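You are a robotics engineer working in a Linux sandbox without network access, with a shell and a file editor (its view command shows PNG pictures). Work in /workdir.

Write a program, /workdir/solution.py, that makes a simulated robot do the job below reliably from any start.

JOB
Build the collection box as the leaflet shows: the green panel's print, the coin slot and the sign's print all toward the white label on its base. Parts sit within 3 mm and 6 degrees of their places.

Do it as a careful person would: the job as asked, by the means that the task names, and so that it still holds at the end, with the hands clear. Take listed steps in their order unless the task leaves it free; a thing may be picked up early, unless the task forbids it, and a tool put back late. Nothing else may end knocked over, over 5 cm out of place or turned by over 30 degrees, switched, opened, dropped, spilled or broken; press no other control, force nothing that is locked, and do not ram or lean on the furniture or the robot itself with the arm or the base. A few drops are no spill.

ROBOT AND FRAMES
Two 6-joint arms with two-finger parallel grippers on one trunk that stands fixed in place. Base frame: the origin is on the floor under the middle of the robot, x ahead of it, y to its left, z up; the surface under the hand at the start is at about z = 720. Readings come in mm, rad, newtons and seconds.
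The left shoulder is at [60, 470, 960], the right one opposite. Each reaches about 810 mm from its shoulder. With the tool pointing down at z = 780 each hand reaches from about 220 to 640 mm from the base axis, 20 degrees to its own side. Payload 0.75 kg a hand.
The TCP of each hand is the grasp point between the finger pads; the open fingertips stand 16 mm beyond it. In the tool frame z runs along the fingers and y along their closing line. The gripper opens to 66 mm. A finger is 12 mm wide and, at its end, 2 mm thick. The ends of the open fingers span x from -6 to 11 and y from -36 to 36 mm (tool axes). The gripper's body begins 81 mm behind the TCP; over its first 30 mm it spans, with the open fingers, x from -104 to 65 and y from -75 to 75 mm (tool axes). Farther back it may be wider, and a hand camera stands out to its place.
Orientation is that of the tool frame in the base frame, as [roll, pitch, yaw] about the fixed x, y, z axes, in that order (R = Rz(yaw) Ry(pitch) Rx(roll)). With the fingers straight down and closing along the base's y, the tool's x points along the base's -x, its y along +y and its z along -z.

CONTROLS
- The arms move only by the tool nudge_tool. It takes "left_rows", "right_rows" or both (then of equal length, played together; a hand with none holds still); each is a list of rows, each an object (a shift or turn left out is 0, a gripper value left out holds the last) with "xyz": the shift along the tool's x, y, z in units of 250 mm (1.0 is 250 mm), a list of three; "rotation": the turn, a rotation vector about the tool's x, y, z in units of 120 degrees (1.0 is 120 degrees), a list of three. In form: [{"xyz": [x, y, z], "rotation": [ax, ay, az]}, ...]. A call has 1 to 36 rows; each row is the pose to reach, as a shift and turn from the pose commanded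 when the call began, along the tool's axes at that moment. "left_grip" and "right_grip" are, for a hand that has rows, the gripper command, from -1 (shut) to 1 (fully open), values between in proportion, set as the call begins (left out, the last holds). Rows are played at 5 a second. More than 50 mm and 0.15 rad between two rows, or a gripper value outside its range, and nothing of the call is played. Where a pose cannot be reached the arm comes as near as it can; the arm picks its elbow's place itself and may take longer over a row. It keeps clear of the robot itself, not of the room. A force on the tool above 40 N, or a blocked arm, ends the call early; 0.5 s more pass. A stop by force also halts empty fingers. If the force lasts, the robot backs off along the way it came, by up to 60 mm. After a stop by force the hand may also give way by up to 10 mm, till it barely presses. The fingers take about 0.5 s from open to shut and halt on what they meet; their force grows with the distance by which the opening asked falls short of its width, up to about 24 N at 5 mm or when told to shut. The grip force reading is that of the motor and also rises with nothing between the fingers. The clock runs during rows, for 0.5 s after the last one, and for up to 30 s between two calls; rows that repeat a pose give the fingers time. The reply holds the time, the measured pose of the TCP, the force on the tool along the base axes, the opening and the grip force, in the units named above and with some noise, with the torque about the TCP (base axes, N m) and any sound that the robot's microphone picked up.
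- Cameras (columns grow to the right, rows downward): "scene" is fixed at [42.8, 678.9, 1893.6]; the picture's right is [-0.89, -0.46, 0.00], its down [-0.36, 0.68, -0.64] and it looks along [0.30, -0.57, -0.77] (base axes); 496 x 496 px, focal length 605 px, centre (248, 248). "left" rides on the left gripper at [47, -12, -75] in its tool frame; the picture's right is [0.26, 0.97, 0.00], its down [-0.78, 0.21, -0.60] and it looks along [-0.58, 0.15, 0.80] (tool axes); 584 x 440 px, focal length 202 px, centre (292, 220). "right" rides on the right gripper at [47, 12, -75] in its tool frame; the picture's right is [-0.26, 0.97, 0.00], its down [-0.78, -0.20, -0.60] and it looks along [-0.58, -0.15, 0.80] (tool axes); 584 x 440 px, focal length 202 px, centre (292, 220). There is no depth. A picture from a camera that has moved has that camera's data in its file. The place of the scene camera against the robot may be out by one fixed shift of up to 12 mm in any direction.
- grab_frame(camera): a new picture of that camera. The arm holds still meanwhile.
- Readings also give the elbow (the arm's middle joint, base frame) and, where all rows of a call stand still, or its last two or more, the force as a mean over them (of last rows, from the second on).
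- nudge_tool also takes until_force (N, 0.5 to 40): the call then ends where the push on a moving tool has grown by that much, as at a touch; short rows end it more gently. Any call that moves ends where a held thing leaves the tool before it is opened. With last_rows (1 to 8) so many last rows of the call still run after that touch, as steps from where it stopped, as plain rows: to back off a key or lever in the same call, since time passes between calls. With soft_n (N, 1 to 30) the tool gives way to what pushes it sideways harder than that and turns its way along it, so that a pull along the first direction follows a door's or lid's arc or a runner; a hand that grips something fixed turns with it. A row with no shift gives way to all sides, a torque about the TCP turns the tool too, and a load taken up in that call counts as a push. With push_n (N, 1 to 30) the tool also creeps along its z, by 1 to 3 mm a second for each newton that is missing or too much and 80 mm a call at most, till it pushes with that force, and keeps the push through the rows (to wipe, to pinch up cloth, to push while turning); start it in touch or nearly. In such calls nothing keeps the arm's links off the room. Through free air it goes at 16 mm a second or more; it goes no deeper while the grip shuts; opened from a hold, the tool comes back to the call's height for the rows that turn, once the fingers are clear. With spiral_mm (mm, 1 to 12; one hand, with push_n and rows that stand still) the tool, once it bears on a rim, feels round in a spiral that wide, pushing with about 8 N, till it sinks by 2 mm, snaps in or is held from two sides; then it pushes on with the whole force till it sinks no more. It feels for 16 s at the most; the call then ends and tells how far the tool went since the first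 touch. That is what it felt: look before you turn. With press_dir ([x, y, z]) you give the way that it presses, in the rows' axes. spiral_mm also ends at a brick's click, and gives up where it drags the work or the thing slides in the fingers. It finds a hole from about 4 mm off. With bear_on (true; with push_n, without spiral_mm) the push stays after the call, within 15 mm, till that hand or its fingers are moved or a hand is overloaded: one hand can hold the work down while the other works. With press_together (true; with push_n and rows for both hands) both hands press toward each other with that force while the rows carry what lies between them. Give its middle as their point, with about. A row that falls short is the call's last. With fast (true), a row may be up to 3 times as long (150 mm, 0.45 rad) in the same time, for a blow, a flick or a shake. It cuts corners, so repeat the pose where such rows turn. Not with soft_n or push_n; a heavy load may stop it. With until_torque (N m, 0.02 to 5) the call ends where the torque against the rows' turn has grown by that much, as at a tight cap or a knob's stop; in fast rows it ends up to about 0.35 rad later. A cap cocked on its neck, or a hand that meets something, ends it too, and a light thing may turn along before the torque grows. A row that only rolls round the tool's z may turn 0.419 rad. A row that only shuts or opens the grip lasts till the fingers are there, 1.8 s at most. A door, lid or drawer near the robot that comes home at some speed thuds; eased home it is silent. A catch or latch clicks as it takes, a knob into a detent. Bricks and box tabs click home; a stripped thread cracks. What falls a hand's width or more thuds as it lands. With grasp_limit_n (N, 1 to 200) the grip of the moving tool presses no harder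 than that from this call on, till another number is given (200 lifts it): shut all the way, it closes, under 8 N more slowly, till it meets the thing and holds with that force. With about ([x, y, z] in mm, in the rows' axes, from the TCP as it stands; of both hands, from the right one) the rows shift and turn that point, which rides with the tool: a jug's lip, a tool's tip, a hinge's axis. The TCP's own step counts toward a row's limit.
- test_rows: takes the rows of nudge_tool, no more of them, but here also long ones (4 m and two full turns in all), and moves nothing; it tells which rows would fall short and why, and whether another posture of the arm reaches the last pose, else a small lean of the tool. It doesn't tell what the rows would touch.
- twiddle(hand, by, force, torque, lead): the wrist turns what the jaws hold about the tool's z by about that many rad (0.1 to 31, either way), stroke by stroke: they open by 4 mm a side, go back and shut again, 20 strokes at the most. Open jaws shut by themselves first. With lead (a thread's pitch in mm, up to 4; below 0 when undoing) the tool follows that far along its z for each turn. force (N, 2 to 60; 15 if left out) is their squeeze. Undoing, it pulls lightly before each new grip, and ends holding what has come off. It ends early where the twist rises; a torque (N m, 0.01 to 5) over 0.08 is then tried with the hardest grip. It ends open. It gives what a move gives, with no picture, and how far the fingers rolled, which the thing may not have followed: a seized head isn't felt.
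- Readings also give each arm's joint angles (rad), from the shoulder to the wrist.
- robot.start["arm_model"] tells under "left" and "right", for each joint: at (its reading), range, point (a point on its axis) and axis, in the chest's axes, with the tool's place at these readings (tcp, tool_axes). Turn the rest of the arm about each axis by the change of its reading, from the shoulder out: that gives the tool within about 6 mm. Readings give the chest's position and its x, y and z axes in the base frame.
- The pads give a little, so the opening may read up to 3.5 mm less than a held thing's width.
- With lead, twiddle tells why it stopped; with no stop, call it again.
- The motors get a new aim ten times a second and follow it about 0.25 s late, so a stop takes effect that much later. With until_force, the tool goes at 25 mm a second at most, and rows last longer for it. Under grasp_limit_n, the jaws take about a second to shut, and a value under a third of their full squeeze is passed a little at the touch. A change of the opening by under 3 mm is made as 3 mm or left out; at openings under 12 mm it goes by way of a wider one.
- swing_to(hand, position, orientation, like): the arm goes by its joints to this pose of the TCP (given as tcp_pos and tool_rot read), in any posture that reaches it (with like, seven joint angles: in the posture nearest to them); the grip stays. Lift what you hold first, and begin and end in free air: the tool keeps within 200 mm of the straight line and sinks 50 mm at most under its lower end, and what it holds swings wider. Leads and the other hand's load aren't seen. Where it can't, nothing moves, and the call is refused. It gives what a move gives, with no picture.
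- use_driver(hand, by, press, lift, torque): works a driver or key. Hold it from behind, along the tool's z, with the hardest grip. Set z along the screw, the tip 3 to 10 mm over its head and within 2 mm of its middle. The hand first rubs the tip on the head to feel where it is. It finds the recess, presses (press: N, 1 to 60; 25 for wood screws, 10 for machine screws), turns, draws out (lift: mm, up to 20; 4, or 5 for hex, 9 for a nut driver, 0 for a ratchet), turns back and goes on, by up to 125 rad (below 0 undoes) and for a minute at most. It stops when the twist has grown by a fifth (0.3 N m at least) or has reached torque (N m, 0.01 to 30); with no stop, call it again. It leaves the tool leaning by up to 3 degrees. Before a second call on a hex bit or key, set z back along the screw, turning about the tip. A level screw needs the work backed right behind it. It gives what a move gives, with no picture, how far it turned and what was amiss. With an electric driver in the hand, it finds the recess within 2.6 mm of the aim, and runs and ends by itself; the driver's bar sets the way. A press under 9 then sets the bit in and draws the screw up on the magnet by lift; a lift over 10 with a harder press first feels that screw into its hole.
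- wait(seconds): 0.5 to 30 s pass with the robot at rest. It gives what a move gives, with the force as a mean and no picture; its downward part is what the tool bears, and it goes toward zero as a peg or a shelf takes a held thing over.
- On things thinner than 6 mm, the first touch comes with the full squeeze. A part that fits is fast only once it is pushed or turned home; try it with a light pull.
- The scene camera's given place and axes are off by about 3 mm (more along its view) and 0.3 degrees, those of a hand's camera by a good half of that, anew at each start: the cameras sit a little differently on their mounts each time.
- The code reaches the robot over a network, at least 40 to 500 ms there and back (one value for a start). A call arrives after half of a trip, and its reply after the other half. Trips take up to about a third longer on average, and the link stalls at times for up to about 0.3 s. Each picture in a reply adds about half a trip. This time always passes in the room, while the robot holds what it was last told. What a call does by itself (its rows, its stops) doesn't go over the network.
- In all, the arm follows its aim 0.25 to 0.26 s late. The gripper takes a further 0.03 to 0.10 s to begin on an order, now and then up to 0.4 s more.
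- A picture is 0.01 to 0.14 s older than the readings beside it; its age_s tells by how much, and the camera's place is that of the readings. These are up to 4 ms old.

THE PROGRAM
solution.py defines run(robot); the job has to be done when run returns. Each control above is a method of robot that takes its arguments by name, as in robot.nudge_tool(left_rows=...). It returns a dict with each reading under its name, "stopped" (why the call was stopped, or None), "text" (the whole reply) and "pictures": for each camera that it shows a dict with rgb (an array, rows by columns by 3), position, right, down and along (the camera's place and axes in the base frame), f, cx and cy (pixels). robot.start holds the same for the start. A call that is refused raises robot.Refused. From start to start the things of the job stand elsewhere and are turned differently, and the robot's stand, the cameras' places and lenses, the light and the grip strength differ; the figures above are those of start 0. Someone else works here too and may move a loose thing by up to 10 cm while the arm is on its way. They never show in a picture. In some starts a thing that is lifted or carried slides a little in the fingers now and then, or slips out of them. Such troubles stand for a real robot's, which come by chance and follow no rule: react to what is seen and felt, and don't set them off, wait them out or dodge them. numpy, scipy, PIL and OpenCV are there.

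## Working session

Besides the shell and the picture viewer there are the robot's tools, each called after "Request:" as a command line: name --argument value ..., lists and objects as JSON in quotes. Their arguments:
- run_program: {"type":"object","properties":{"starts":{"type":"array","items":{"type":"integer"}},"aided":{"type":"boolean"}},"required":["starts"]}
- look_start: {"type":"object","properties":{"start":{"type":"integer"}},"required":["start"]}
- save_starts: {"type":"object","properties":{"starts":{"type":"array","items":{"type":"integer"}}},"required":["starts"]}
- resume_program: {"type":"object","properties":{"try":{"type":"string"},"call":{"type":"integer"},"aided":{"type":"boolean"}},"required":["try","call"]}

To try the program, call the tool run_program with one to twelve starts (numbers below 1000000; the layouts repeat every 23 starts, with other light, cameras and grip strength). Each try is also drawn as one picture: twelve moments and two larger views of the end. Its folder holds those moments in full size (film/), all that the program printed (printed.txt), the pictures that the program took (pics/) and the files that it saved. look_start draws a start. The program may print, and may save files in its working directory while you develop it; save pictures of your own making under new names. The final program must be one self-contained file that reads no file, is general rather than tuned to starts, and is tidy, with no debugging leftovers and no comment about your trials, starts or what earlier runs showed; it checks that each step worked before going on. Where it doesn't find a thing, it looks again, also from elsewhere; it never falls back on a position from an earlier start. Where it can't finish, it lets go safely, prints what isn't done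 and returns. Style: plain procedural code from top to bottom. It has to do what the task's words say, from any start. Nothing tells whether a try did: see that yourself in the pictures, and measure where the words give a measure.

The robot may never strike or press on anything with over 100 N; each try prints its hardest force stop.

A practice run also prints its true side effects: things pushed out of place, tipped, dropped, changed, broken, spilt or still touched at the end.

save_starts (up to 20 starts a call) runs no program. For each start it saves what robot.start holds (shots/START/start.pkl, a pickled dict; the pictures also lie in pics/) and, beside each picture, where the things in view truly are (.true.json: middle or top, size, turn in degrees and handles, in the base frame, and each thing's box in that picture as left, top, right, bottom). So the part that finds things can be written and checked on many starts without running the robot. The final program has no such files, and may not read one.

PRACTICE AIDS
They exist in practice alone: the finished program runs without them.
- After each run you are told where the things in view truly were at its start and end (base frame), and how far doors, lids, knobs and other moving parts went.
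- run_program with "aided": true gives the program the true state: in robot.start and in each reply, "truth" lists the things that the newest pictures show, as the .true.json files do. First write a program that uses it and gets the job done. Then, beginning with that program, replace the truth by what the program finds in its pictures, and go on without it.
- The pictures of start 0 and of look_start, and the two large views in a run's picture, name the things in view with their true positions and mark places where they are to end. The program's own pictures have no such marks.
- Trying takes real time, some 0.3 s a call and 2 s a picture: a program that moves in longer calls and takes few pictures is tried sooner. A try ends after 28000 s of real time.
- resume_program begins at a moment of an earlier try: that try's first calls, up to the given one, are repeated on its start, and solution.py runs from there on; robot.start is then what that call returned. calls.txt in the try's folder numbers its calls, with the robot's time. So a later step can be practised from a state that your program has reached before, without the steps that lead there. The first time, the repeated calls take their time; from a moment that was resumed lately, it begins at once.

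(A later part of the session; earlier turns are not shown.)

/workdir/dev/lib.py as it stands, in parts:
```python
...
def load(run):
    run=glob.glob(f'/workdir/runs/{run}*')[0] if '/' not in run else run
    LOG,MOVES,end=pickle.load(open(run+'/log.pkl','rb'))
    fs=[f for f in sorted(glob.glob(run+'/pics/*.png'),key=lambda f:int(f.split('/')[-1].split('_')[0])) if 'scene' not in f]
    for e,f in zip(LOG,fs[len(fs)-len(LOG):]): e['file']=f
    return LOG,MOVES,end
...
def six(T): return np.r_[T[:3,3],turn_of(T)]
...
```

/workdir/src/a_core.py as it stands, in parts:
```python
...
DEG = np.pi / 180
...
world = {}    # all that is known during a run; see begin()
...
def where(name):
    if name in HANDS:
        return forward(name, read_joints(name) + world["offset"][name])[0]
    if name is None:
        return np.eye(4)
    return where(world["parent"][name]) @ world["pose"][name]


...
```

```bash
cd /workdir && cat src/c_motion.py
```

```text
# ---------------------------------------------------------------- moving

def rest_offset(hand, joints):
    """How far each joint's aim lies from the joint when friction holds it neither way."""
    return SAG * tool_rates(*forward(hand, joints))[2] + world["drift"][hand]


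def take_up_aim(hand):
    """Takes it that the arm is aimed at the place where it rests."""
    world["goal"][hand] = read_joints(hand)
    world["aim"][hand] = read_joints(hand) + rest_offset(hand, read_joints(hand))


def play(hand, aims, opening=None, **options):
    """Sends joint aims as rows; gives why the arm stopped early, if it did."""
    if opening is not None:
        options[hand + "_grip"] = opening / 33 - 1
    while aims:
        back, rows = inv(forward(hand, world["aim"][hand])[0]), []
        while aims and len(rows) < 36 and (not rows or norm(rows[-1]["rotation"]) < 1.3):
            world["aim"][hand] = aims.pop(0)
            step = back @ forward(hand, world["aim"][hand])[0]
            rows.append({"xyz": (step[:3, 3] / 250).tolist(), "rotation": (turn_of(step) / 120).tolist()})
        before = read_joints(hand)
        world["reply"] = world["robot"].nudge_tool(**{hand + "_rows": rows}, **options)
        loosen(hand, 0.02 + 0.15 * np.sqrt(norm(read_joints(hand) - before)) * np.ones(6))
        if world["reply"]["stopped"]:
            take_up_aim(hand)
            return world["reply"]["stopped"]
    return None


def move(hand, poses, pace=30, touching=False, opening=None):
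    """Takes the tool along straight lines through the poses, at most pace mm a row.

    Each joint is aimed beyond its goal by its sag and its friction.  In free air the way starts
    where the arm is, and the miss at its end is learnt; in touch it goes on from the last goal.
    """
    offset = world["offset"][hand]
    joints = (world["goal"][hand] if touching else read_joints(hand)) + offset
    lead = world["aim"][hand] - (joints - offset) - rest_offset(hand, joints - offset)
    aims = []
    for pose in poses:
        first, start = joints, forward(hand, joints)[0]
        far = norm(turn_of(inv(start) @ pose)) > 20 or norm(pose[:3, 3] - start[:3, 3]) > 150
        last = solve(hand, pose, None if far else first)[0]
        rows = int(np.ceil(1.3 * max(norm(pose[:3, 3] - start[:3, 3]) / pace, abs(last - first).max() / min(0.11, pace / 100), 0.1)))
        for share in np.arange(1, rows + 1) / rows:
            share -= 0.3 * np.sin(2 * np.pi * share) / (2 * np.pi)
            guess = first + (last - first) * share
            waypoint = forward(hand, guess)[0]
            waypoint[:3, 3] = start[:3, 3] + (pose[:3, 3] - start[:3, 3]) * share
            previous, joints = joints, solve(hand, waypoint, guess)[0]
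            lead = np.clip(lead + 4 * (joints - previous), -PLAY, PLAY)
            aims.append(joints - offset + rest_offset(hand, joints - offset) + lead)
    world["goal"][hand] = joints - offset
    stopped = play(hand, in_short_steps(hand, aims + aims[-1:]), opening)
    if not touching:
        drift = np.clip(world["drift"][hand] + 0.6 * (world["goal"][hand] - read_joints(hand)), -0.04, 0.04)
        world["drift"][hand], world["aim"][hand] = 0.8 * drift, world["aim"][hand] - 0.2 * drift
    return stopped


def in_short_steps(hand, aims):
    """Puts more aims in between wherever a row would be too long."""
    steps = [world["aim"][hand]]
    while aims:
        step = inv(forward(hand, steps[-1])[0]) @ forward(hand, aims[0])[0]
        if norm(step[:3, 3]) > 45 or norm(turn_of(step)) > 8:
            aims = [(steps[-1] + aims[0]) / 2] + aims
        else:
            steps, aims = steps + aims[:1], aims[1:]
    return steps[1:]


def settle(hand, pose, within=1.0, pace=30, opening=None):
    """Moves to a pose in free air and corrects the miss."""
    for _ in range(4):
        stopped = move(hand, [pose], pace, opening=opening)
        miss = inv(pose) @ where(hand)
        if stopped or max(norm(miss[:3, 3]), 1.5 * norm(turn_of(miss))) < within:
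            return stopped
        pace, opening = 4, None
    return None


def pressing(hand, pose, force):
    """Where to send the tool so that it stays at the pose while it presses down with a force."""
    rates = tool_rates(*forward(hand, read_joints(hand)))
    give = rates @ (GIVE * rates[2] * -force)
    return frame(pose[:3, 3] + give[:3], give[3:] / DEG) @ frame(-pose[:3, 3]) @ pose


def set_fingers(hand, opening):
    play(hand, [world["aim"][hand]] * 5, opening)


def grip_pose(point, face, lean):
    """The tool's pose for a pinch at a point: turned about the upright, then leant about its closing line."""
    return frame(point, (0, 0, face)) @ frame(turn=(0, lean, 0)) @ DOWN @ frame(-PINCH)
```

```bash
cd /workdir && cat src/d_job.py
```

```text
# ---------------------------------------------------------------- finding

# Where each hand looks over the table from: x, y, z of its pinch, its turn and its lean.
LOOKOUTS = {"left": [(370, 80, 990, 0, -6), (420, 270, 990, 0, -14), (400, 90, 970, 0, -22),
                     (480, 330, 970, 0, -16), (310, 60, 1010, 0, 0), (320, 290, 1010, 0, 0)],
            "right": [(330, -330, 1020, 0, -6), (460, -330, 990, 0, -12), (400, -170, 990, 0, -10),
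                      (300, -330, 1020, 0, 4), (450, -250, 980, 0, -24), (320, -90, 1010, 0, -4)]}
PARKED = {"left": (330, 300, 1020), "right": (330, -330, 1020)}
NUDGED = [4, 4, 0, 0, 0, 2]    # how far a thing on the table may lie from where it was last seen


def held_by(hand):
    return next(iter(riders(hand)), None)


def corners_of(names):
    return np.vstack([apply(where(name), SHAPES[name]["edges"]).reshape(-1, 3) for name in names])


def clear_height():
    """The height at which the fingertips, or what they carry, pass over all the parts."""
    standing = [name for name in SHAPES if world["parent"][name] not in HANDS]
    return 25 + max(TABLE + 124, corners_of(standing)[:, 2].max())


def rise(hand):
    """Goes straight up, slowly at first, till the hand can pass over the parts."""
    lowest = where(held_by(hand))[2, 3] if held_by(hand) else apply(where(hand), PINCH)[2]
    start, height = where(hand), clear_height() - lowest
    if height > 30:
        move(hand, [raised(start, 26)], 6, touching=True)
    if height > 5:
        move(hand, [raised(start, height)], 20)


def park(hand):
    rise(hand)
    move(hand, [grip_pose(PARKED[hand], 0, -10)])


def survey(hand, names):
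    """Looks for things on the table from one lookout after the other; tells whether all were found."""
    for x, y, z, face, lean in LOOKOUTS[hand]:
        move(hand, [grip_pose((x, y, z), face, lean)])
        view = snap(hand)
        names = [name for name in names if not detect(view, name, (470, y), 300)]
        if "base" in known_things() and "base" not in names:
            confirm(view, "base")
        if not names:
            return True
    return False


def look(hand, *names):
    return confirm(snap(hand), *dict.fromkeys(names))


def look_over(hand, name):
    """Checks from above that a thing on the table is still in its place; if not, finds it anew."""
    loosen(name, NUDGED)
    view = snap(hand)
    if confirm(view, name):
        return True
    detect(view, name, where(name)[:2, 3], 130) or survey(hand, [name])
    return False


def contrast(view, name, points, ground):
    """How far the colours at points of a part differ from those of its ground."""
    colours, plain = (pixels_at(view, project(view, apply(where(name), some))).clip(0) + 10 for some in (points, ground))
    return norm(np.log(colours / np.median(plain, axis=0)))


def read_grooves(view, name):
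    """Turns the post's frame so that its grooves lie where its top shows them; tells whether it does."""
    notches = np.vstack([spots((6.5, 8), (-3, -2), 116), spots((-3, -2), (6.5, 8), 116)])
    turns = [level(0, 0, 0, yaw) for yaw in (0, 90, 180, 270)]
    depths = [contrast(view, name, apply(turn, notches), spots((-3, 0, 3), (-3, 0, 3), 116)).mean() for turn in turns]
    note("grooves", np.array(depths))  #DEV
    assume(name, holder_of(name), world["pose"][name] @ turns[np.argmax(depths)], STOCK[name][2])
    return max(depths) > 0.5 + sorted(depths)[-2]


def read_print(view, name):
    """Turns the part's frame so that its front is the printed face; tells whether the face is in view."""
    face = np.array([(x, 0, z) for x in range(-24, 25, 2) for z in range(30, 82, 2)], float)
    face = face[in_view(view, apply(where(name), face), [])]
    if len(face) < 400:
        return False
    printed = np.mean(contrast(view, name, face, face) > 0.5)
    note("print", name, printed, len(face))  #DEV
    if (printed > 0.1) != (apply(inv(where(name)), where(view["camera"])[:3, 3])[1] < 0):
        assume(name, holder_of(name), world["pose"][name] @ level(0, 0, 0, 180), STOCK[name][2])
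    return True


def bumps(pose, points):
    """Whether the gripper, with its tool at this pose, meets any of the points."""
    return any((apply(inv(part), points) @ planes[:, :3].T + planes[:, 3]).max(1).min() < 0
               for part, solids in hand_solids(pose, 10) for planes in solids)


def best_grip(name, options):
    """Of (hand, grip, lean, poses of the thing), the hand and grip that reach all poses freely, with the least lean."""
    others = corners_of([other for other in known_things() if other != name])
    best, best_worth = (None, None), -np.inf
    for hand, grip, lean, poses in sorted(options, key=lambda option: abs(option[2])):
        cost = 0.008 * abs(lean) + 0.01 * max(0, -lean - 8)
        if 0.4 - cost > best_worth and not any(bumps(pose @ grip, others) for pose in poses):
            margin = min(0.4, *[room(hand, pose @ grip) for pose in poses])
            if margin > -0.15 and margin - cost > best_worth:
                best, best_worth = (hand, grip), margin - cost
    return best


# ---------------------------------------------------------------- the base

WORKPLACE = (362, -30)    # where both arms reach the whole height of the box


def free_place(yaw):
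    """A place for the base that both arms reach, with a clear way there."""
    start = where("base")
    others = np.vstack([apply(where(name), fringe(x, y, 0)) for name, x, y in
                        (("lid", 68, 68), ("post block", 120, 25), ("panel block", 120, 65))])
    best, best_cost = None, np.inf
    for x in range(362, 440, 8):
        for y in range(-110, 40, 8):
            goal = level(x, y, TABLE, yaw)
            clear = min(abs(apply(inv(between(start, goal, share)), others)[:, :2]).max(1).min() - 72 for share in (0.3, 0.6, 1))
            cost = np.hypot(x - WORKPLACE[0], y - WORKPLACE[1]) + 4 * max(0, 18 - clear)
            if cost < best_cost:
                best, best_cost = goal, cost
    return best


def pinch_base(hand, grip):
    """Comes down to the base, looking at it on the way, and pinches the outer wall of a socket."""
    move(hand, [raised(where("base") @ grip, 150)], opening=28)
    if not look_over(hand, "base"):
        return False
    for height in (50, 22):
        settle(hand, where("base") @ grip @ frame((0, 0, -height)), 1.5)
        if not look(hand, "base"):
            return False
    settle(hand, where("base") @ grip @ frame((0, 0, -12)), 1.0, 6)
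    move(hand, [where("base") @ grip], 4)
    set_fingers(hand, 0)
    note("gap", gap(hand))  #DEV
    return 10 < gap(hand) < 16


def draw_base_near():
    """Slides the base to where both arms reach it, turning it a little toward square with the robot."""
    yaw = yaw_of(where("base"))
    yaw += np.clip((45 - yaw) % 90 - 45, -22, 22)
    for _ in range(6):
        start, goal = where("base"), free_place(yaw)
        if norm(start[:2, 3] - goal[:2, 3]) < 20:
            return True
        poses = (raised(start, 50), start, between(start, goal, 0.5), goal)
        hand, grip = best_grip("base", [
            (hand, level(0, 0, 0, side) @ grip_pose((x, 65.2, 24), face, lean) @ frame((0.8, 0, 8)), lean, poses)
            for hand in HANDS for side in (0, 90, 180, 270) for x in (-48, 48) for face in (0, 180)
            for lean in (0, 12, -12, 24, -24, 34, -34)])
        if hand is None:
            return False
        note("drag", hand, six(goal), six(grip))  #DEV
        if pinch_base(hand, grip):
            hand_over("base", hand, np.ones(6))
            move(hand, [goal @ inv(world["pose"]["base"])], 12, touching=True)
            end = where("base")
            assume("base", None, level(end[0, 3], end[1, 3], TABLE, yaw_of(end)), [3, 3, 0.2, 0.05, 0.05, 3])
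        move(hand, [where(hand)], opening=28)
        move(hand, [where(hand) @ frame((0, 0, -20))], 10)
        rise(hand)
        look_over(hand, "base")
        if hand == "left":
            park(hand)
    return False


# ---------------------------------------------------------------- the parts

SOCKETS = [level(-48, -48, 8, 0), level(48, -48, 8, 90), level(48, 48, 8, 180), level(-48, 48, 8, 270)]
SEATED = [0.3, 0.3, 0.2, 0.2, 0.2, 1]    # how far a part that is home may lie from its place

# For each kind of part: the point of the pinch, the part's thickness there, the opening to come with,
# how deep it goes into its seat, its half sizes there, and by how many degrees it is tilted to go in.
# Its way in is a list of strokes with a check after each.  A stroke is a list of steps:
# the force to press with, then the inset, height, share of the tilt and swing that poised() takes.
KINDS = {
    "post": dict(pinch=(-2.5, -2.5, 50), thick=20, opening=38, depth=16, half=(10, 10), tilt=(5, 5), way=[
        [(0, 2.5, -2.5, 1), (1.2, -4, -2.5, 1), (1.5, -3, -6, 0.7)],
        [(1, -1, -10, 0.5), (1.5, 0, -14, 0), (3.5, 0, -16, 0)]]),
    "panel": dict(pinch=(0, 0, 58), thick=3, opening=24, depth=100, half=(42.5, 1.5), tilt=(6, 6), way=[
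        [(0, (2.2, 1), -3, 1), (1, (2.2, -7), -3, 1), (0.5, (0, -1), -5, 1)],
        [(0, (-2.5, 0), -6, 1, -1), (0, (-2.5, 0), -11.5, 1, -1), (1, (-2.5, -7), -11, 1, 5), (0.5, (-1, -1), -11, 0.5)],
        [(0.5, 0, -18, 0), (0.5, 0, -95, 0), (2.5, 0, -100, 0)]]),
    "lid": dict(pinch=(0, 3.8, 25), thick=22, opening=44, depth=9, half=(58, 58), tilt=(2, 2), way=[
        [(0, -3, -3, 1)], [(0.5, 7, -3.5, 1)], [(1, 2, -6, 0), (2.5, 0, -9, 0)]]),
    "sign": dict(pinch=(0, 0, 68), thick=4, opening=26, depth=13, half=(18, 2), tilt=(7, 6), way=[
        [(0, (5, 1), -3, 1), (1, (5, -7), -3, 1)], [(1, (-6, 0), -4, 1), (1, (-3, 0), -7, 1)],
        [(1, 0, -11, 0), (2.5, 0, -13, 0)]])}


def kind_of(name):
    return KINDS["post" if name in POSTS else "panel" if name in PANELS else name]


def holder_of(name):
    """The thing on the table that the part stands in, or the part itself."""
    return name if world["parent"][name] is None else holder_of(world["parent"][name])


def plan_seats():
    """Gives each part the thing that takes it and its place there; the far sockets are filled first."""
    sockets = sorted(SOCKETS, key=lambda socket: -norm((where("base") @ socket)[:3, 3] - shoulder("right")))
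    walls = [level(0, 50.5, 24), level(-50.5, 0, 24, 90), level(50.5, 0, 24, 90), level(0, -50.5, 24)]
    world["seat"] = {name: ("base", place) for name, place in zip([*POSTS, *PANELS, "lid"], [*sockets, *walls, level(0, 0, 115)])}
    world["seat"]["sign"] = ("lid", level(0, 3.8, 23.5))


def shoulder(hand):
    return apply(world["chest"], world["model"][hand]["point"][1])


def home(name):
    seat, place = world["seat"][name]
    return where(seat) @ place


def deviation(name):
    """The part's shift and turn from its place."""
    pose = inv(home(name)) @ where(name)
    return pose[:3, 3], turn_of(pose)


def other_hand(hand):
    return HANDS[1 - HANDS.index(hand)]


def stand_by(hand):
    """Has the idle hand watch the box from the side; tells whether it sees it."""
    for _ in range(3):
        middle = where("base")[:2, 3]
        away = shoulder(hand)[:2] - middle
        pose = grip_pose((*(middle + 215 * away / norm(away)), 935), np.arctan2(*-away[::-1]) / DEG, -30)
        if norm(pose[:3, 3] - where(hand)[:3, 3]) > 30:
            rise(hand)
            move(hand, [pose], opening=66)
        if look_over(hand, "base"):
            return True
    return False


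def inspect(hand, name):
    """Looks at a part in its holder, and reads which way its grooves or its print face."""
    part = where(name)
    if name in POSTS:
        poses = [where(holder_of(name)) @ grip_pose(world["pose"][name][:3, 3] + (0, 0, 150), face, 0) for face in (0, 180)]
    else:
        side = np.sign(apply(inv(part), shoulder(hand))[1])
        poses = [part @ grip_pose((0, 50 * side, 160), -90 * side, -5)]
    move(hand, [max(poses, key=lambda pose: room(hand, pose))], opening=60)
    if not look_over(hand, holder_of(name)):
        return False
    view = snap(hand)
    return confirm(view, holder_of(name), name) and (read_grooves if name in POSTS else read_print)(view, name)


def choose_grip(hand, name):
    """The pinch that suits both the part's holder and its seat; posts are pinched across their row."""
    kind, options = kind_of(name), []
    poses = [where(name), raised(where(name), clear_height() - 20 - where(name)[2, 3]),
             home(name), raised(home(name), max(50, kind["depth"] + 15))]
    for face in (0, 90, 180, 270) if name in POSTS else (0, 180):
        point = np.array(kind["pinch"], float)
        if name in POSTS:
            point[1 - face // 90 % 2] = 0
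        if name not in POSTS or abs((world["pose"][name] @ level(0, 0, 0, face))[0, 0]) > 0.7:
            options += [(hand, grip_pose(point, face, lean), lean, poses) for lean in (0, 8, -8, 15, -15, 22, -22, 30, -30)]
    grip = best_grip(name, options)[1]
    note(name, "grip", six(grip) if grip is not None else None, grip is not None and [round(float(room(hand, p @ grip)), 2) for p in poses])  #DEV
    return grip


def holds(hand, name):
    return -2.5 < gap(hand) - kind_of(name)["thick"] < 1.5


def take(hand, name):
    """Comes down over a part, looking at it on the way, and pinches it."""
    kind, holder = kind_of(name), holder_of(name)
    rise(hand)
    if name in (*POSTS, "front panel", "sign") and holder != "base" and not inspect(hand, name):
        return
    grip = choose_grip(hand, name)
    if grip is None:
        return
    move(hand, [raised(where(name) @ grip, clear_height() - apply(where(name) @ grip, PINCH)[2])], opening=kind["opening"])
    if not look_over(hand, holder):
        return
    for height in (overhang(name) + 12, 8):
        settle(hand, raised(where(name) @ grip, height), 1.5, 15)
        if not look(hand, holder, name):
            return
    settle(hand, where(name) @ grip, 1.2, 5)
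    set_fingers(hand, 0)
    note("gap", gap(hand))  #DEV
    if holds(hand, name):
        hand_over(name, hand, [1, 1, 0.5, 1.5, 1, 1])
        rise(hand)
        measure_held([snap(hand)], name, [])
        note("in hand", six(grip @ world["pose"][name]))  #DEV
    else:
        draw_back(hand, name)


def overhang(name):
    """How far the part stands up beyond the pinch."""
    return SHAPES[name]["edges"][..., 2].max() - kind_of(name)["pinch"][2]


def draw_back(hand, name):
    """Opens the fingers and draws them off the part."""
    move(hand, [where(hand)], opening=kind_of(name)["opening"])
    move(hand, [where(hand) @ frame((0, 0, -overhang(name) - 15))], 12)
    rise(hand)


def measure_held(views, name, others):
    """Fits a held part, allowing for little and for much slip in the pinch; gives the share of its edges that match."""
    pinch = inv(world["pose"][name]) @ frame(PINCH)
    memory, tried = remember(), []
    for slip in (1, 4):
        loosen(name, [0.6 * slip, 0.2, 0.6 * slip, 0.4, 2.5 * slip, 0.4], pinch)
        share = fit(views, [name, *others])[name]
        tried.append((share - 0.015 * slip, remember()))
        restore(memory)
        if share > 0.85:
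            break
    share, state = max(tried, key=lambda entry: entry[0])
    restore(state)
    return share


def look_at_box(hand, name):
    """Takes a picture with each hand and finds the box in the idle hand's; gives the pictures and the box's parts."""
    standing = [part for part in POSTS + ["lid"] if world["parent"][part] == "base" and part != name]
    loosen("base", [1, 1, 0, 0, 0, 0.7])
    for part in standing:
        assume(part, *world["seat"][part], [0.3, 0.3, 0.2, 1.2, 1.2, 1] if part in POSTS else [2, 2, 0.5, 0.3, 0.3, 1.5])
    views = [snap(hand), snap(other_hand(hand))]
    return views if confirm(views[1], "base", *standing) else None, ["base", *standing]


def watch(hand, name):
    """Measures the box and the held part with both cameras; tells whether both are plainly seen."""
    views, box = look_at_box(hand, name)
    seen = holds(hand, name) and views is not None and measure_held(views, name, box) > 0.55
    if not seen: note("!unseen", gap(hand))  #DEV
    return seen


def poised(name, lead, inset, height, tilt, swing=0):
    """The pose of a part over its seat, tilted down toward its lead corner.

    That corner lies by inset inside the seat's corner, at a height over the seat's rim,
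    and the part is swung about it so that its other end goes that far toward the lead side.
    """
    kind = kind_of(name)
    corner = np.r_[lead * kind["half"], 0]
    angles = lead * kind["tilt"] * tilt
    pose = frame(corner + (*(-lead * inset), kind["depth"] + height), (0, 0, -lead.prod() * swing / kind["half"][0] / 2 / DEG))
    return home(name) @ pose @ frame(turn=(-angles[1], angles[0], 0)) @ frame(-corner)


def holding_at(name, pose):
    """The tool's pose that has the held part at this pose."""
    return pose @ inv(world["pose"][name])


def make_stroke(hand, name, lead, stroke):
    """Makes one stroke of the way in; tells whether the part has come as deep as it should."""
    poses = [pressing(hand, holding_at(name, poised(name, lead, *step)), force) for force, *step in stroke]
    _, inset, height, *tilt = stroke[-1]
    move(hand, poses, 2 if height > -50 else 5, touching=True)
    if not watch(hand, name):
        return False
    note("   stroke", stroke[-1], corners(name, lead))  #DEV
    underside = np.c_[oblong(*kind_of(name)["half"]), np.zeros(4)]
    short = apply(where(name), underside) - apply(poised(name, lead, inset, height, *tilt), underside)
    return short[:, 2].max() < 2 - 0.04 * height


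def insert(hand, name):
    """One try at bringing the held part home."""
    kind = kind_of(name)
    lead = np.sign(apply(inv(home(name)), shoulder(hand))[:2])
    inset = kind["way"][0][0][1]
    rise(hand)
    if not stand_by(other_hand(hand)):
        return False
    move(hand, [holding_at(name, poised(name, lead, inset, clear_height() - home(name)[2, 3] - kind["depth"], 1))])
    if not watch(hand, name):
        return False
    settle(hand, holding_at(name, poised(name, lead, inset, 9, 1)), 1.5, 10)
    if not watch(hand, name):
        return False
    settle(hand, holding_at(name, poised(name, lead, inset, 3, 1)), 0.9, 3)
    note("hover", lead, corners(name, lead))  #DEV
    for stroke in kind["way"]:
        if not any(holds(hand, name) and make_stroke(hand, name, lead, stroke) for _ in range(2)):
            return False
    return True


def is_home(hand, name):
    """Whether both cameras show the part in its place."""
    seat, place = world["seat"][name]
    assume(name, seat, place, [1, 1, 2, 1, 1, 1.5])
    views, box = look_at_box(hand, name)
    share = fit(views, [name, *box])[name] if views else 0
    shift, turn = deviation(name)
    note("left", share, shift, turn)  #DEV
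    if share < 0.55 or norm(shift) > 3.5:
        note("!nothome")  #DEV
        return False
    assume(name, seat, place, SEATED)
    return True


def let_go(hand, name):
    """Takes the push off the part, and leaves it standing in its seat."""
    move(hand, [holding_at(name, home(name))], 3, touching=True)
    hand_over(name, world["seat"][name][0], SEATED)
    draw_back(hand, name)


def set_down(hand):
    """Puts the held part down on the freest spot of the table; flat parts are laid on their side."""
    name = held_by(hand)
    others = corners_of([other for other in known_things() if other != name])
    places = spots(range(340, 520, 20), range(-220, 140, 20) if hand == "right" else range(0, 380, 20), TABLE + 2)
    place = max(places, key=lambda place: norm(others[:, :2] - place[:2]).min())
    pose = level(*place, yaw_of(where(name)))
    if kind_of(name)["thick"] < 10:
        pose = pose @ frame(turn=(-50 * np.sign(apply(inv(pose), shoulder(hand))[1]), 0, 0))
    rise(hand)
    move(hand, [holding_at(name, raised(pose, clear_height() - TABLE))])
    move(hand, [holding_at(name, pose)], 10)
    hand_over(name, None, NUDGED)
    move(hand, [where(hand)], opening=66)


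def install(hand, name):
    """Takes a part and brings it home, going back to the step that is needed whenever one fails."""
    for _ in range(12):
        if not held_by(hand):
            if stand_by(other_hand(hand)):
                take(hand, name)
        elif not holds(hand, name):
            note("!lost", gap(hand))  #DEV
            return False
        elif insert(hand, name):
            let_go(hand, name)
            if is_home(hand, name):
                return True
    return False


def run(robot):
    begin(robot)
    to_do = [*POSTS, *PANELS, "lid", "sign"]
    try:
        found = survey("left", ["base", "lid", "sign block"])
        park("left")
        if found and survey("right", ["post block", "panel block"]) and draw_base_near():
            plan_seats()
            while to_do:
                if to_do[0] == "lid":
                    park("left")
                if not install("left" if to_do[0] in ("lid", "sign") else "right", to_do[0]):
                    break
                to_do.pop(0)
        for hand in HANDS:
            if held_by(hand):
                set_down(hand)
            park(hand)
    except robot.Refused as reason:
        print("The robot refused a move:", reason)
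    print("Not done: " + ", ".join(to_do) if to_do else "The collection box is built.")
```

```bash
cd /workdir && cat dev/lib.py dev/wrap.py dev/build.sh dev/ed.py dev/sm.py dev/mm.py dev/t16.py dev/t22.py; ls; ls dev; ls tries 2>/dev/null | tail -20
```

```text
# loads the sources as one module, for offline work
import glob, pickle, json, time
exec(''.join(open(f).read() for f in sorted(glob.glob('/workdir/src/[a-y]_*.py'))))
np.set_printoptions(precision=2,suppress=True,linewidth=200)
TN={'base':'collection box base','lid':'slotted lid','sign':'egg-shaped sign','sign block':'egg-shaped sign'}
def truth(s):
    t={}
    for f in glob.glob(f'/workdir/shots/{s%23}/pics/*.true.json'):
        for x in json.load(open(f))['things']: t.setdefault(x['name'],x)
    return t
def overlay(view,names=None,sc=2):
    im=cv2.resize((255*(view['image'][...,::-1].clip(0,255)/255)**.8).astype(np.uint8),None,fx=sc,fy=sc,interpolation=cv2.INTER_CUBIC)
    for n in names or known_things():
        if n not in world['pose']: continue
        px,nr,_,_=edge_samples(view,n)
        if not len(px): continue
        pl,st=edge_peaks(view,px,nr,3); m=(st*np.exp(-.5*(pl/.8)**2)).max(1)
        for u,k in zip(px,m): cv2.circle(im,tuple(int(a*16) for a in (u+.5)*sc-.5),12,(0,255,0) if k>.25 else (0,0,255),-1,cv2.LINE_AA,4)
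    return im
class Fake:
    def grab_frame(s,camera): return {'pictures':{camera:s.pic}}
def load(run):
    run=glob.glob(f'/workdir/runs/{run}*')[0] if '/' not in run else run
    LOG,MOVES,end=pickle.load(open(run+'/log.pkl','rb'))
    fs=[f for f in sorted(glob.glob(run+'/pics/*.png'),key=lambda f:int(f.split('/')[-1].split('_')[0])) if 'scene' not in f]
    for e,f in zip(LOG,fs[len(fs)-len(LOG):]): e['file']=f
    return LOG,MOVES,end
def at(e,when='before'):
    world.clear(); world.update({k:(v.copy() if hasattr(v,'copy') else v) for k,v in e[when].items()}); world['reply']=e['before']['reply']
    if when=='after': world['offset']=dict(world['offset'])
    r=world['robot']=Fake(); r.pic=dict(e['pic'],rgb=cv2.imread(e['file'])[...,::-1]); return snap(e['hand'])
def six(T): return np.r_[T[:3,3],turn_of(T)]
def sheet(ims,cols,f='m.png'):
    h=max(i.shape[0] for i in ims); w=max(i.shape[1] for i in ims); ims=[cv2.copyMakeBorder(i,0,h-i.shape[0],0,w-i.shape[1],0) for i in ims]
    ims+=[ims[0]*0]*(-len(ims)%cols); cv2.imwrite(f,np.vstack([np.hstack(ims[i:i+cols]) for i in range(0,len(ims),cols)]))
def note(*a): pass


# ======================= development harness (not part of the final program)
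import pickle, time, traceback
np.set_printoptions(precision=2, suppress=True, linewidth=220)
LOG = []; CALLS = [0]; TR = []
def state():
    s = {k: (v.copy() if hasattr(v, 'copy') else v) for k, v in world.items() if k not in ('robot', 'reply')}
    s['reply'] = {k: v for k, v in world['reply'].items() if k not in ('pictures',)}
    return s
def note(*a):
    TR.append('%3d %5.0f ' % (CALLS[0], world['reply']['clock']) + ' '.join(('%.2f' % x if isinstance(x, float) else str(x)) for x in a))
def six(T): return np.r_[T[:3, 3], turn_of(T)]
def corners(name, lead):
    k = kind_of(name); c = np.r_[lead * k['half'], 0]; P = inv(home(name)) @ where(name)
    a = (apply(P, c) - c) * np.r_[-lead, 1] - (0, 0, k['depth']); c2 = c * (-1, 1, 1); b = (apply(P, c2) - c2) * np.r_[-lead, 1] - (0, 0, k['depth'])
    return 'A%s B%s turn%s base%s' % (a.round(1), b.round(1), turn_of(P).round(1), six(where('base'))[[0, 1, 5]].round(1))
class Proxy:
    def __init__(s, r): s.r = r; s.start = r.start; s.Refused = r.Refused
    def __getattr__(s, n):
        f = getattr(s.r, n)
        def g(**k):
            r = f(**k); CALLS[0] += 1
            if n == 'grab_frame':
                p = r['pictures'][k['camera']]
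                LOG.append(dict(call=CALLS[0], hand=k['camera'], before=state(), pic={a: b for a, b in p.items() if a != 'rgb'}, truth=r.get('truth'), fits=[]))
            else:
                snd = [l for l in r['text'].split('\n') if any(w in l.lower() for w in ('sound', 'hear', 'click', 'thud'))]
                if r.get('stopped') or snd: note('REPLY', n, r.get('stopped'), snd)
            return r
        return g
_fit, _move, _detect, _run = fit, move, detect, run
QUIET = [0]
def fit(views, names):
    view = views[0]; b = {n: inv(where(view['camera'])) @ where(n) for n in names}
    r = _fit(views, names)
    if not QUIET[0]:
        note('fit', ''.join(v['hand'][0] for v in views), '%.2f' % r['all'], ' '.join('%s=%.2f(%.1f)' % (n.replace('post ', 'p'), r[n], norm(apply(inv(where(view['camera'])) @ where(n), (0, 0, 20)) - apply(b[n], (0, 0, 20)))) for n in names))
        for e in LOG[-len(views):]: e['fits'].append(list(names)); e['fitted'] = state()
    return r
def detect(view, name, *a):
    QUIET[0] += 1; r = _detect(view, name, *a); QUIET[0] -= 1
    note('detect', name, r, six(where(name)) if r else ''); return r
_agreement = agreement
def agreement(view, name):
    r = _agreement(view, name)
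    if not QUIET[0]: TR[-1] += ' col %.2f/%.1f' % r
    return r
MOVES = []
def move(hand, poses, *a, **k):
    q0 = read_joints(hand); r = _move(hand, poses, *a, **k)
    m = where(hand) @ inv(poses[-1]); e = np.r_[where(hand)[:3, 3] - poses[-1][:3, 3], turn_of(m)]
    MOVES.append((CALLS[0], hand, q0, read_joints(hand), world['goal'][hand], world['aim'][hand], e, k.get('touching', False)))
    if VERBOSE: note('  move', hand[0], e.round(1), np.round(world['reply'][hand + '_wrist_force']))
    return r
_measure_held = measure_held
def measure_held(views, name, others):
    b = world['pose'][name]; r = _measure_held(views, name, others)
    for e in LOG[-len(views):]: e['fitted'] = state()
    d = world['pose'][name] @ inv(b); s = apply(d, PINCH) - PINCH
    if norm(s) > 2.5 or norm(turn_of(d)) > 5: note('!slid %.0f/%.0f' % (norm(s), norm(turn_of(d))), s, turn_of(d))
    return r
def checkpoint(tag):
    pickle.dump(state(), open('ck_%s.pkl' % tag, 'wb')); note('CHECKPOINT', tag, 'call', CALLS[0])
def resume(robot, run, call):
    e = [e for e in pickle.load(open('/workdir/runs/%s/log.pkl' % run, 'rb'))[0] if e['call'] == call][0]
    world.clear(); world.update(e.get('fitted', e['before'])); world['robot'] = robot; CALLS[0] = call
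def run(robot):
    t0 = time.process_time()
    try:
        _run(Proxy(robot))
    except Exception:
        TR.append(traceback.format_exc()); print(traceback.format_exc()[-600:])
    finally:
        note('END cpu', time.process_time() - t0, {h: (world['offset'][h] / DEG).round(1) for h in HANDS})
        pickle.dump((LOG, MOVES, state()), open('log.pkl', 'wb')); open('trace.txt', 'w').write('\n'.join(TR) + '\n')
#!/bin/bash
# build.sh [experiment file]   -> solution.py with the dev harness;  build.sh final -> the tidy program
cd /workdir
if [ "$1" = final ]; then cat src/[a-y]_*.py | grep -v '#DEV$' > solution.py
else (cat src/[a-y]_*.py; echo; echo "VERBOSE = ${V:-0}"; [ -n "$1" ] && cat "$1"; cat dev/wrap.py) > solution.py; fi
python3 -c "import ast;ast.parse(open('solution.py').read())" && wc -l solution.py
A,B,C,D=['/workdir/src/%s.py'%x for x in ('a_core','b_vision','c_motion','d_job')]
def sub(f,a,b,n=1):
    s=open(f).read(); assert a in s,(f,a); open(f,'w').write(s.replace(a,b,n))
def between(f,a,b,new):
    s=open(f).read(); i=s.index(a); j=s.index(b,i) if b else len(s); open(f,'w').write(s[:i]+new+s[j:])
# short summary of runs: sm.py 016
import sys,glob,re
for f in sorted(glob.glob('/workdir/runs/%s*/trace.txt'%sys.argv[1]),key=lambda f:int(f.split('start')[1].split('/')[0])):
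    out=[];cur=''
    for l in open(f):
        w=l.split()
        if len(w)<3: continue
        t=' '.join(w[2:])
        if ' grip ' in t: out.append('| %s@%s'%(t.split(' grip')[0].replace('post ','p').replace(' panel','').replace(' pane',''),w[0]))
        elif t.startswith('hover'): out.append('h')
        elif t.startswith('stroke'): out[-1]+='.'
        elif t.startswith('detect') and 'False' in t: out.append('NO-'+t.split(' False')[0][7:].replace(' ','')+'@'+w[0])
        elif t.startswith('detect') and int(w[0])>12: out.append('refound-'+t.split(' True')[0][7:].replace(' ','')+'@'+w[0])
        elif t.startswith('drag'): out.append('drag-'+w[3][0])
        elif t.startswith('gap') and not any(abs(float(w[3])-g)<.6 for g in (13.7,19.2,1.9,21.8,3)): out.append('GAP%s@%s'%(w[3],w[0]))
        elif t.startswith('print'): out.append('pr'+w[-2])
        elif t.startswith('REPLY'): out.append('{%s %s}'%(w[0],t[17:90]))
        elif t.startswith('!'): out.append('%s@%s'%(t[:14].split('[')[0].strip(),w[0]))
        elif 'Error' in l: out.append(l[:100])
        elif t.startswith('END'): out.append('END@%s'%w[0])
    print(f.split('/')[-2],' '.join(out))
# mm.py scale cols run:call[b|r] ...
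from lib import *
import sys
sc=float(sys.argv[1]); ims=[]; L={}
for a in sys.argv[3:]:
    r,a,*crop=a.split(':'); LOG=L.setdefault(r,None) or load(r)[0]; L[r]=LOG
    c=int(a.rstrip('br')); e=min(LOG,key=lambda e:abs(e['call']-c)); v=at(e,'before' if a[-1]=='b' or 'fitted' not in e else 'fitted')
    im=overlay(v,['none'] if a[-1]=='r' else None,sc)
    if crop: x0,y0,x1,y1=[int(int(k)*sc) for k in crop[0].split(',')]; im=im[y0:y1,x0:x1].copy()
    cv2.putText(im,r[4:]+' '+str(e['call'])+e['hand'][0],(3,14),0,.5,(0,255,255)); ims.append(im)
sheet(ims,int(sys.argv[2]))
# replays the watches of a run with the present code
from lib import *
import sys
exec(open('wrap.py').read().split('def corners')[1].join(['def corners','']).split('class Proxy')[0])
def note(*a): pass
run=sys.argv[1]; LOG=load(run)[0]; lo,hi=map(int,sys.argv[2:4])
tr={int(l.split()[0]):l.strip() for l in open(glob.glob('/workdir/runs/%s*'%run)[0]+'/trace.txt') if 'stroke' in l}
for a,b in zip(LOG,LOG[1:]):
    if b['call']==a['call']+1 and a['hand']!=b['hand'] and lo<=a['call']<=hi and a['hand'] in a['before']['parent'].values() and b['call'] in tr:
        side=at(b); own=at(a); name=held_by(a['hand'])
        if name is None: continue
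        st=[p for p in POSTS+['lid'] if world['parent'][p]=='base']
        ok=confirm(side,'base',*st); t=time.time(); s=measure_held([own,side],name,['base',*st])
        lead=np.sign(apply(inv(home(name)),shoulder(a['hand']))[:2])
        print(b['call'],name[:6],ok,'%.2f'%s,corners(name,lead).split('base')[0],'  OLD',tr[b['call']].split(') A')[1].split('base')[0])
from lib import *
import sys,itertools
ims=[]; rng=np.random.default_rng(0)
for a in sys.argv[1:]:
    run,c=a.split(':'); LOG=load(run)[0]
    e=min(LOG,key=lambda e:abs(e['call']-int(c))); v=at(e); name=held_by(e['hand']); mem=remember(); tried=[]
    pinch=inv(world['pose'][name])@frame(PINCH); ims.append(overlay(v,[name],2)[200:760,380:780])
    for k in range(120):
        world['pose'][name]=frame(PINCH+rng.normal(size=3)*(3,1,8)+(0,0,4),rng.normal(size=3)*(1.5,6,1.5))@frame(-PINCH)@world['pose'][name]
        loosen(name,[2,1,2,1,3,1],pinch); s=fit([v],[name])[name]
        d=world['pose'][name]@inv(mem['pose'][name]); tried.append((s,np.r_[apply(d,PINCH)-PINCH,turn_of(d)],remember())); restore(mem)
    tried.sort(key=lambda t:-t[0]); print(a,[('%.2f'%t[0],t[1].round(1).tolist()) for t in tried[:3]]); restore(tried[0][2]); ims.append(overlay(v,[name],2)[200:760,380:780])
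sheet(ims,4)
dev
pics
runs
shots
solution.py
src
start0
a.txt
a2.py
a3.py
a4.pkl
a4.py
a5.py
b.txt
build.sh
c_base.py
c_fing.py
c_fing2.py
c_fing3.py
c_lid.py
c_pan.py
c_post.py
c_sign.py
cal.py
e2.py
e3.py
e4.py
e5.py
ed.py
ex.py
explib.py
explib2.py
fing.pkl
geo.py
kin.py
lib.py
lid.pkl
m.png
m2.png
mm.py
mont.py
plot.py
s0.png
s1.png
s10.png
s11.png
s12.png
s13.png
s14.png
s15.png
s16.png
s17.png
s18.png
s19.png
s2.png
s20.png
s21.png
s22.png
s23.png
s24.png
s25.png
s26.png
s27.png
s28.png
s29.png
s3.png
s30.png
s31.png
s4.png
s5.png
s6.png
s7.png
s8.png
s9.png
show.py
sm.py
src_015
src_ctx2
src_ctx3
t1.py
t10.py
t11.py
t12.py
t13.py
t14.py
t15.py
t16.py
t17.py
t18.py
t19.py
t2.py
t20.py
t21.py
t22.py
t3.py
t4.py
t5.py
t6.py
t7.py
t8.py
t9.py
tab.py
v.py
wrap.py
x1.py
x2.py
x3.py
```

```bash
cd /workdir && ls runs | tail -14; cd dev; python3 sm.py 017; grep -n "" ../runs/017_start104/trace.txt | sed -n 1,60p | cut -c1-200
```

```text
014_start0
015_start0
016_start11
016_start12
016_start16
016_start22
016_start4
016_start9
017_start101
017_start104
017_start108
017_start114
017_start117
017_start122
017_start101 drag-r drag-r | p1@46 h.. | p2@91 h... | p3@134 h.. | p4@172 h !slid 4/8@199 !unseen 19.20@199 !unseen 19.20@202 refound-base@205 !unseen 19.20@209 !unseen 19.20@214 !unseen 19.20@218 !unseen 19.20@222 !unseen 19.20@226 !slid 5/2@236 !unseen 19.20@236 !slid 4/3@242 !unseen 19.20@242 !slid 5/3@246 !unseen 19.20@246 !unseen 19.20@250 !unseen 19.20@254 END@261
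017_start104 NO-base@2 NO-base@4 NO-postblock@9 NO-panelblock@9 drag-r refound-base@14 drag-r | p1@41 h.. h.. | p2@104 h.. | p3@149 h.. | p4@190 h... | back@231 !slid 3/2@249 h !unseen 1.90@264 !unseen 1.90@267 h...     raise LinAlgError("SVD did not converge")
 numpy.linalg.LinAlgError: SVD did not converge
 END@300
017_start108 NO-signblock@2 NO-signblock@4 drag-r | p1@31 h.. h.. !unseen 19.00@93 !unseen 19.00@99 !slid 3/1@106 h !unseen 19.00@113. h.. h.. h.. h.. h.. h.. {241 stopped in row 20 (right hand): the force on the tool passed its limit at} END@245
017_start114 NO-signblock@2 drag-r | p1@31 h.. | p2@76 h.. | p3@119 h.. | p4@157 h.. | back@192 h... | first@228 h... | second@265 h... pr0.89 | front@308 h.... | lid@352 h... pr0.20 | sign@398 h... END@440
017_start117 drag-r refound-base@14 drag-r | p1@37 h.. | p2@79 !unseen 19.00@99 !unseen 19.00@103 !unseen 19.00@107 !unseen 19.00@111 !unseen 19.00@115 !unseen 19.00@119 !unseen 19.00@123 !unseen 19.00@127 !unseen 19.00@131 !unseen 19.00@135 !slid 3/5@139 !unseen 19.00@139 END@146
017_start122 NO-signblock@2 NO-signblock@4 NO-postblock@9 drag-r | p1@36 h.. h.. | p2@99 h.. | p3@136 h.. | p4@179 h.. h.. | back@241 h... | first@286 h... | second@327 !slid 3/1@350 h... pr0.92 | front@374 !slid 3/1@390 h... | lid@418 | lid@428 refound-lid@430 | lid@431 h... pr0.27 | sign@471 h... END@517
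1:  2     2 detect base False 
2:  2     2 detect lid True [ 528.57  150.14  720.     -0.     -0.   -111.07]
3:  2     2 detect sign block True [404.25 339.91 719.98   0.    -0.   -90.78]
4:  4     7 detect base False 
5:  6    10 detect base True [ 520.77  -32.43  720.01    0.      0.01 -102.44]
6:  6    10 fit l 0.92 base=0.92(0.4)
7:  9    16 detect post block False 
8:  9    16 detect panel block False 
9:  9    16 fit r 0.77 base=0.77(28.9) col 0.33/0.3
10: 11    21 detect post block True [ 426.73 -308.33  720.     -0.     -0.    -99.75]
11: 11    21 detect panel block True [ 585.12 -308.21  719.98    0.     -0.    -88.15]
12: 11    21 fit r 0.74 base=0.74(11.2) col 0.31/0.0
13: 11    21 drag right [362. -30. 720.   0.   0. -90.] [ 65.2  -50.7   32.   127.28 127.28   0.  ]
14: 14    34 fit r 0.52 base=0.52(6.0)
15: 14    34 detect base True [ 538.89  -32.56  719.99    0.     -0.   -100.24]
16: 17    37 fit r 0.95 base=0.95(1.6)
17: 17    37 drag right [362. -30. 720.   0.   0. -90.] [ 65.2  -50.7   32.   127.28 127.28   0.  ]
18: 19    41 fit r 0.95 base=0.95(2.7)
19: 23    46 fit r 0.84 base=0.84(2.7)
20: 26    48 fit r 0.86 base=0.86(0.2)
21: 30    55 gap 13.50
22: 36    66 fit r 0.96 base=0.96(2.7)
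23: 38    69 fit l 0.85 base=0.85(11.1)
24: 40    74 fit r 0.93 pblock=0.93(9.2)
25: 41    74 fit r 0.76 pblock=0.93(0.7) p1=0.53(0.3) col 0.88/0.0
26: 41    74 grooves [0.2  0.08 2.36 0.21]
27: 41    74 post 1 grip [   5.02    0.     64.55    0.   -165.      0.  ] [0.51, 0.69, 0.24, 0.3]
28: 43    76 fit r 0.92 pblock=0.92(1.5)
29: 47    80 fit r 0.94 pblock=0.92(0.5) p1=0.88(0.7)
30: 50    84 fit r 0.89 pblock=0.92(1.8) p1=0.84(2.1)
31: 52    87 gap 19.10
32: 55    92 fit r 0.89 p1=0.89(0.9)
33: 55    92 in hand [-0.84 -1.05  0.39 -1.    0.21  0.52]
34: 56    92 fit l 0.87 base=0.87(0.5)
35: 59    97 fit l 0.83 base=0.83(0.2)
36: 59    97 fit rl 0.87 p1=0.83(0.9) base=0.88(10.0)
37: 59    97 fit rl 0.86 p1=0.81(0.9) base=0.88(10.1)
38: 64   104 fit l 0.82 base=0.82(0.1)
39: 64   104 fit rl 0.88 p1=0.83(0.5) base=0.90(3.6)
40: 64   104 fit rl 0.88 p1=0.83(0.5) base=0.90(3.6)
41: 67   108 hover [1. 1.] A[1.9 2.7 2.3] B[1.8 2.8 4. ] turn[-5.   4.8  0.3] base[376.5 -33.2 -92.6]
42: 70   113 fit l 0.76 base=0.76(1.4) col 0.90/0.5
43: 70   113 fit rl 0.90 p1=0.88(0.1) base=0.89(0.7)
44: 70   113    stroke (1.5, -3, -6, 0.7) A[ 0.2 -0.7 -1.7] B[ 0.2 -0.7 -0.3] turn[-4.   4.1 -0. ] base[375.9 -34.3 -92.7]
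45: 73   119 fit l 0.75 base=0.75(1.0) col 0.88/0.5
46: 73   119 fit rl 0.88 p1=0.84(0.3) base=0.90(0.4)
47: 73   119 fit rl 0.85 p1=0.77(0.3) base=0.89(0.3)
48: 73   119    stroke (1.5, -3, -6, 0.7) A[-1.5 -2.6  0. ] B[-1.5 -2.7  1.2] turn[-3.3  3.3 -0.2] base[375.6 -35.3 -92.8]
49: 76   124 fit l 0.80 base=0.80(0.2)
50: 79   126 fit l 0.82 base=0.82(0.2)
51: 79   126 fit rl 0.86 p1=0.82(0.3) base=0.88(1.2)
52: 79   126 fit rl 0.86 p1=0.81(0.3) base=0.88(1.2)
53: 84   133 fit l 0.79 base=0.79(0.1) col 0.89/0.5
54: 84   133 fit rl 0.85 p1=0.78(0.2) base=0.89(0.7)
55: 84   133 fit rl 0.84 p1=0.76(0.2) base=0.89(0.7)
56: 88   138 hover [1. 1.] A[1.6 0.  2.7] B[ 1.5 -0.1  4.3] turn[-4.7  4.7 -0.2] base[376.1 -35.1 -92.8]
57: 91   143 fit l 0.76 base=0.76(3.5) col 0.85/0.5
58: 91   143 fit rl 0.85 p1=0.75(0.3) base=0.89(1.1)
59: 91   143 fit rl 0.84 p1=0.75(0.4) base=0.89(1.1)
60: 91   143    stroke (1.5, -3, -6, 0.7) A[ 0.9 -0.1 -8.2] B[ 0.9 -0.1 -6.8] turn[-3.4  3.9  0.1] base[373.9 -38.4 -92.9]
```

```bash
cd /workdir/dev; cat > t23.py <<'E'
# estimated base pose against the truth along a run
from lib import *
import sys
LOG=load(sys.argv[1])[0]; step=int(sys.argv[2]) if len(sys.argv)>2 else 1
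rows=[]
for e in LOG:
    if 'fitted' not in e or not e['truth']: continue
    t=e['truth']; t=t['things'] if isinstance(t,dict) else t
    b=[x for x in t if x['name']=='collection box base']
    if not b or not any('base' in f for f in e['fits']): continue
    world.clear(); world.update(e['fitted'])
    rows.append((e['call'],e['hand'][0],six(where('base'))[[0,1,2,5]].round(1),b[0],(world['offset']['left']/DEG).round(1),(world['offset']['right']/DEG).round(1)))
print(rows[0][3])
for r in rows[::step]:
    b=r[3]; print(r[0],r[1],r[2],b.get('middle',b.get('top')),b.get('turn'),r[4],r[5])
E
python3 t23.py 017_start104 3
```

```text
{'name': 'collection box base', 'centre': [534.0, -26.0, 732.0], 'size': [144.0, 145.0, 25.0], 'yaw': -97.0, 'tilt': 0, 'foot_top_z': [720.0, 745.0]}
6 l [ 520.1  -33.8  720.  -102.1] None None [ 0.8 -0.3  0.  -0.5  1.7  0.6] [ 0.  0.  0.  0. -0. -0.]
14 r [ 521.7  -32.2  720.  -101. ] None None [ 0.7 -0.3 -0.  -0.5  1.8  0.8] [-0.4 -0.6  0.2  0.6  0.   2.5]
23 r [ 537.2  -31.2  720.  -100.6] None None [ 0.8 -0.3  0.  -0.5  1.7  0.6] [-0.7 -0.4  0.4  1.6  0.1  0.7]
38 l [367.  -37.3 720.  -93.9] None None [-0.1 -0.5  0.2 -0.6  1.6  0.2] [-0.6 -0.5  0.3  1.6  0.2  1.1]
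59 l [374.5 -32.5 719.9 -92.9] None None [-0.8 -0.5  0.2 -0.7  1.6  0.8] [-2.1 -0.2 -0.6  1.6  0.2  0.2]
69 r [375.9 -34.3 720.  -92.7] None None [-0.9 -0.2 -0.1 -0.8  1.6  0.9] [-2.   0.3 -1.   1.4  0.3  0.3]
73 l [375.6 -35.3 720.  -92.8] None None [-1.  -0.2 -0.2 -0.8  1.7  0.9] [-2.   0.4 -1.   1.3  0.2  0.3]
79 l [376.  -35.1 720.  -92.7] None None [-1.  -0.2 -0.3 -0.9  1.8  0.9] [-2.   0.3 -1.2  1.3  0.4  0.2]
90 r [373.9 -38.4 720.  -92.9] None None [-1.1 -0.2 -0.3 -0.9  1.8  0.8] [-2.2  0.5 -1.3  1.4  0.3  0.2]
94 l [373.5 -39.2 720.  -93.1] None None [-1.  -0.1 -0.3 -0.9  1.8  0.9] [-2.2  0.4 -1.3  1.5  0.2  0.1]
101 l [372.7 -37.4 720.  -92.9] None None [-1.1 -0.1 -0.4 -0.9  1.8  0.9] [-2.1  0.4 -1.4  1.6  0.2  0. ]
124 l [372.8 -38.3 720.  -92.9] None None [-1.  -0.  -0.4 -0.9  1.8  1. ] [-2.2  0.3 -1.1  1.9 -0.4  0.3]
135 r [371.7 -39.7 720.  -91.7] None None [-1.  -0.  -0.4 -0.9  1.8  1. ] [-2.   0.5 -1.5  1.7 -0.2  0.4]
139 l [371.5 -39.9 720.  -91.7] None None [-1.  -0.  -0.5 -0.9  1.8  1.1] [-1.9  0.5 -1.6  1.7 -0.2  0.3]
146 l [369.6 -38.9 720.  -91.4] None None [-1.   0.  -0.5 -0.9  1.8  1.1] [-1.8  0.6 -1.5  1.7 -0.2  0.4]
164 l [369.8 -40.3 720.  -91.7] None None [-0.9  0.3 -0.7 -1.   1.8  1.3] [-1.9  0.  -0.5  1.9  0.4 -0.1]
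176 r [369.2 -42.9 720.  -93.5] None None [-0.9  0.3 -0.8 -0.9  1.8  1.3] [-2.  -0.  -0.3  2.   0.2 -0. ]
180 l [368.2 -43.9 720.  -94.3] None None [-0.9  0.3 -0.8 -0.9  1.8  1.3] [-1.9  0.  -0.3  1.9  0.2  0. ]
187 l [368.4 -43.8 720.  -94.1] None None [-0.9  0.3 -0.8 -0.9  1.8  1.3] [-1.9 -0.1 -0.4  1.9  0.2  0.2]
207 l [368.4 -43.6 719.9 -95.1] None None [-1.   0.2 -0.7 -0.9  1.7  1.2] [-2.  -0.2 -0.9  2.4  0.4  0.5]
217 r [367.9 -43.3 719.9 -94.8] None None [-1.1  0.1 -0.6 -0.9  1.8  1.1] [-1.5 -0.1 -0.8  2.2  0.1  0.5]
221 l [365.5 -45.6 719.9 -95.3] None None [-1.1  0.1 -0.6 -0.9  1.8  1.1] [-1.5 -0.1 -0.7  2.2  0.1  0.5]
229 r [364.4 -46.1 719.9 -95.5] None None [-1.1  0.  -0.5 -0.9  1.8  1. ] [-1.4 -0.1 -0.5  2.  -0.3  1.1]
250 l [366.3 -46.6 719.9 -94.5] None None [-1.1  0.3 -0.8 -0.9  1.8  1.1] [-1.7 -0.2 -0.5  1.5 -0.6  0.3]
257 r [367.3 -47.6 719.9 -94.6] None None [-1.   0.5 -1.  -0.9  1.8  1.3] [-2.1 -0.5 -0.1  1.  -0.9 -0.3]
267 l [367.5 -47.4 719.9 -94.5] None None [-1.   0.5 -0.9 -0.9  1.8  1.3] [-2.1 -0.5 -0.1  1.  -0.9 -0.3]
272 l [367.2 -47.9 719.9 -94.7] None None [-1.   0.5 -1.  -1.   1.8  1.4] [-2.1 -0.4  0.1  0.9 -1.  -0.3]
283 r [367.1 -48.1 719.9 -94.9] None None [-1.   0.5 -1.  -1.   1.8  1.4] [-2.1 -0.5  0.2  1.  -1.1 -0.2]
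287 l [367.1 -48.4 719.9 -95. ] None None [-1.   0.5 -1.  -1.   1.8  1.4] [-2.  -0.6  0.4  1.  -1.2  0. ]
293 l [368.  -48.5 719.9 -94.4] None None [-1.   0.5 -1.  -1.   1.8  1.5] [-2.1 -0.6  0.4  0.9 -1.3  0.1]
300 l [368.2 -49.3 719.9 -95. ] None None [-1.   0.5 -1.  -1.   1.8  1.5] [-2.1 -0.6  0.6  0.8 -1.3 -0.1]
```

```bash
cd /workdir/dev; python3 mm.py 1.2 2 017_start104:38 017_start104:73 017_start104:147 017_start104:229
```

```text
(no output)
```

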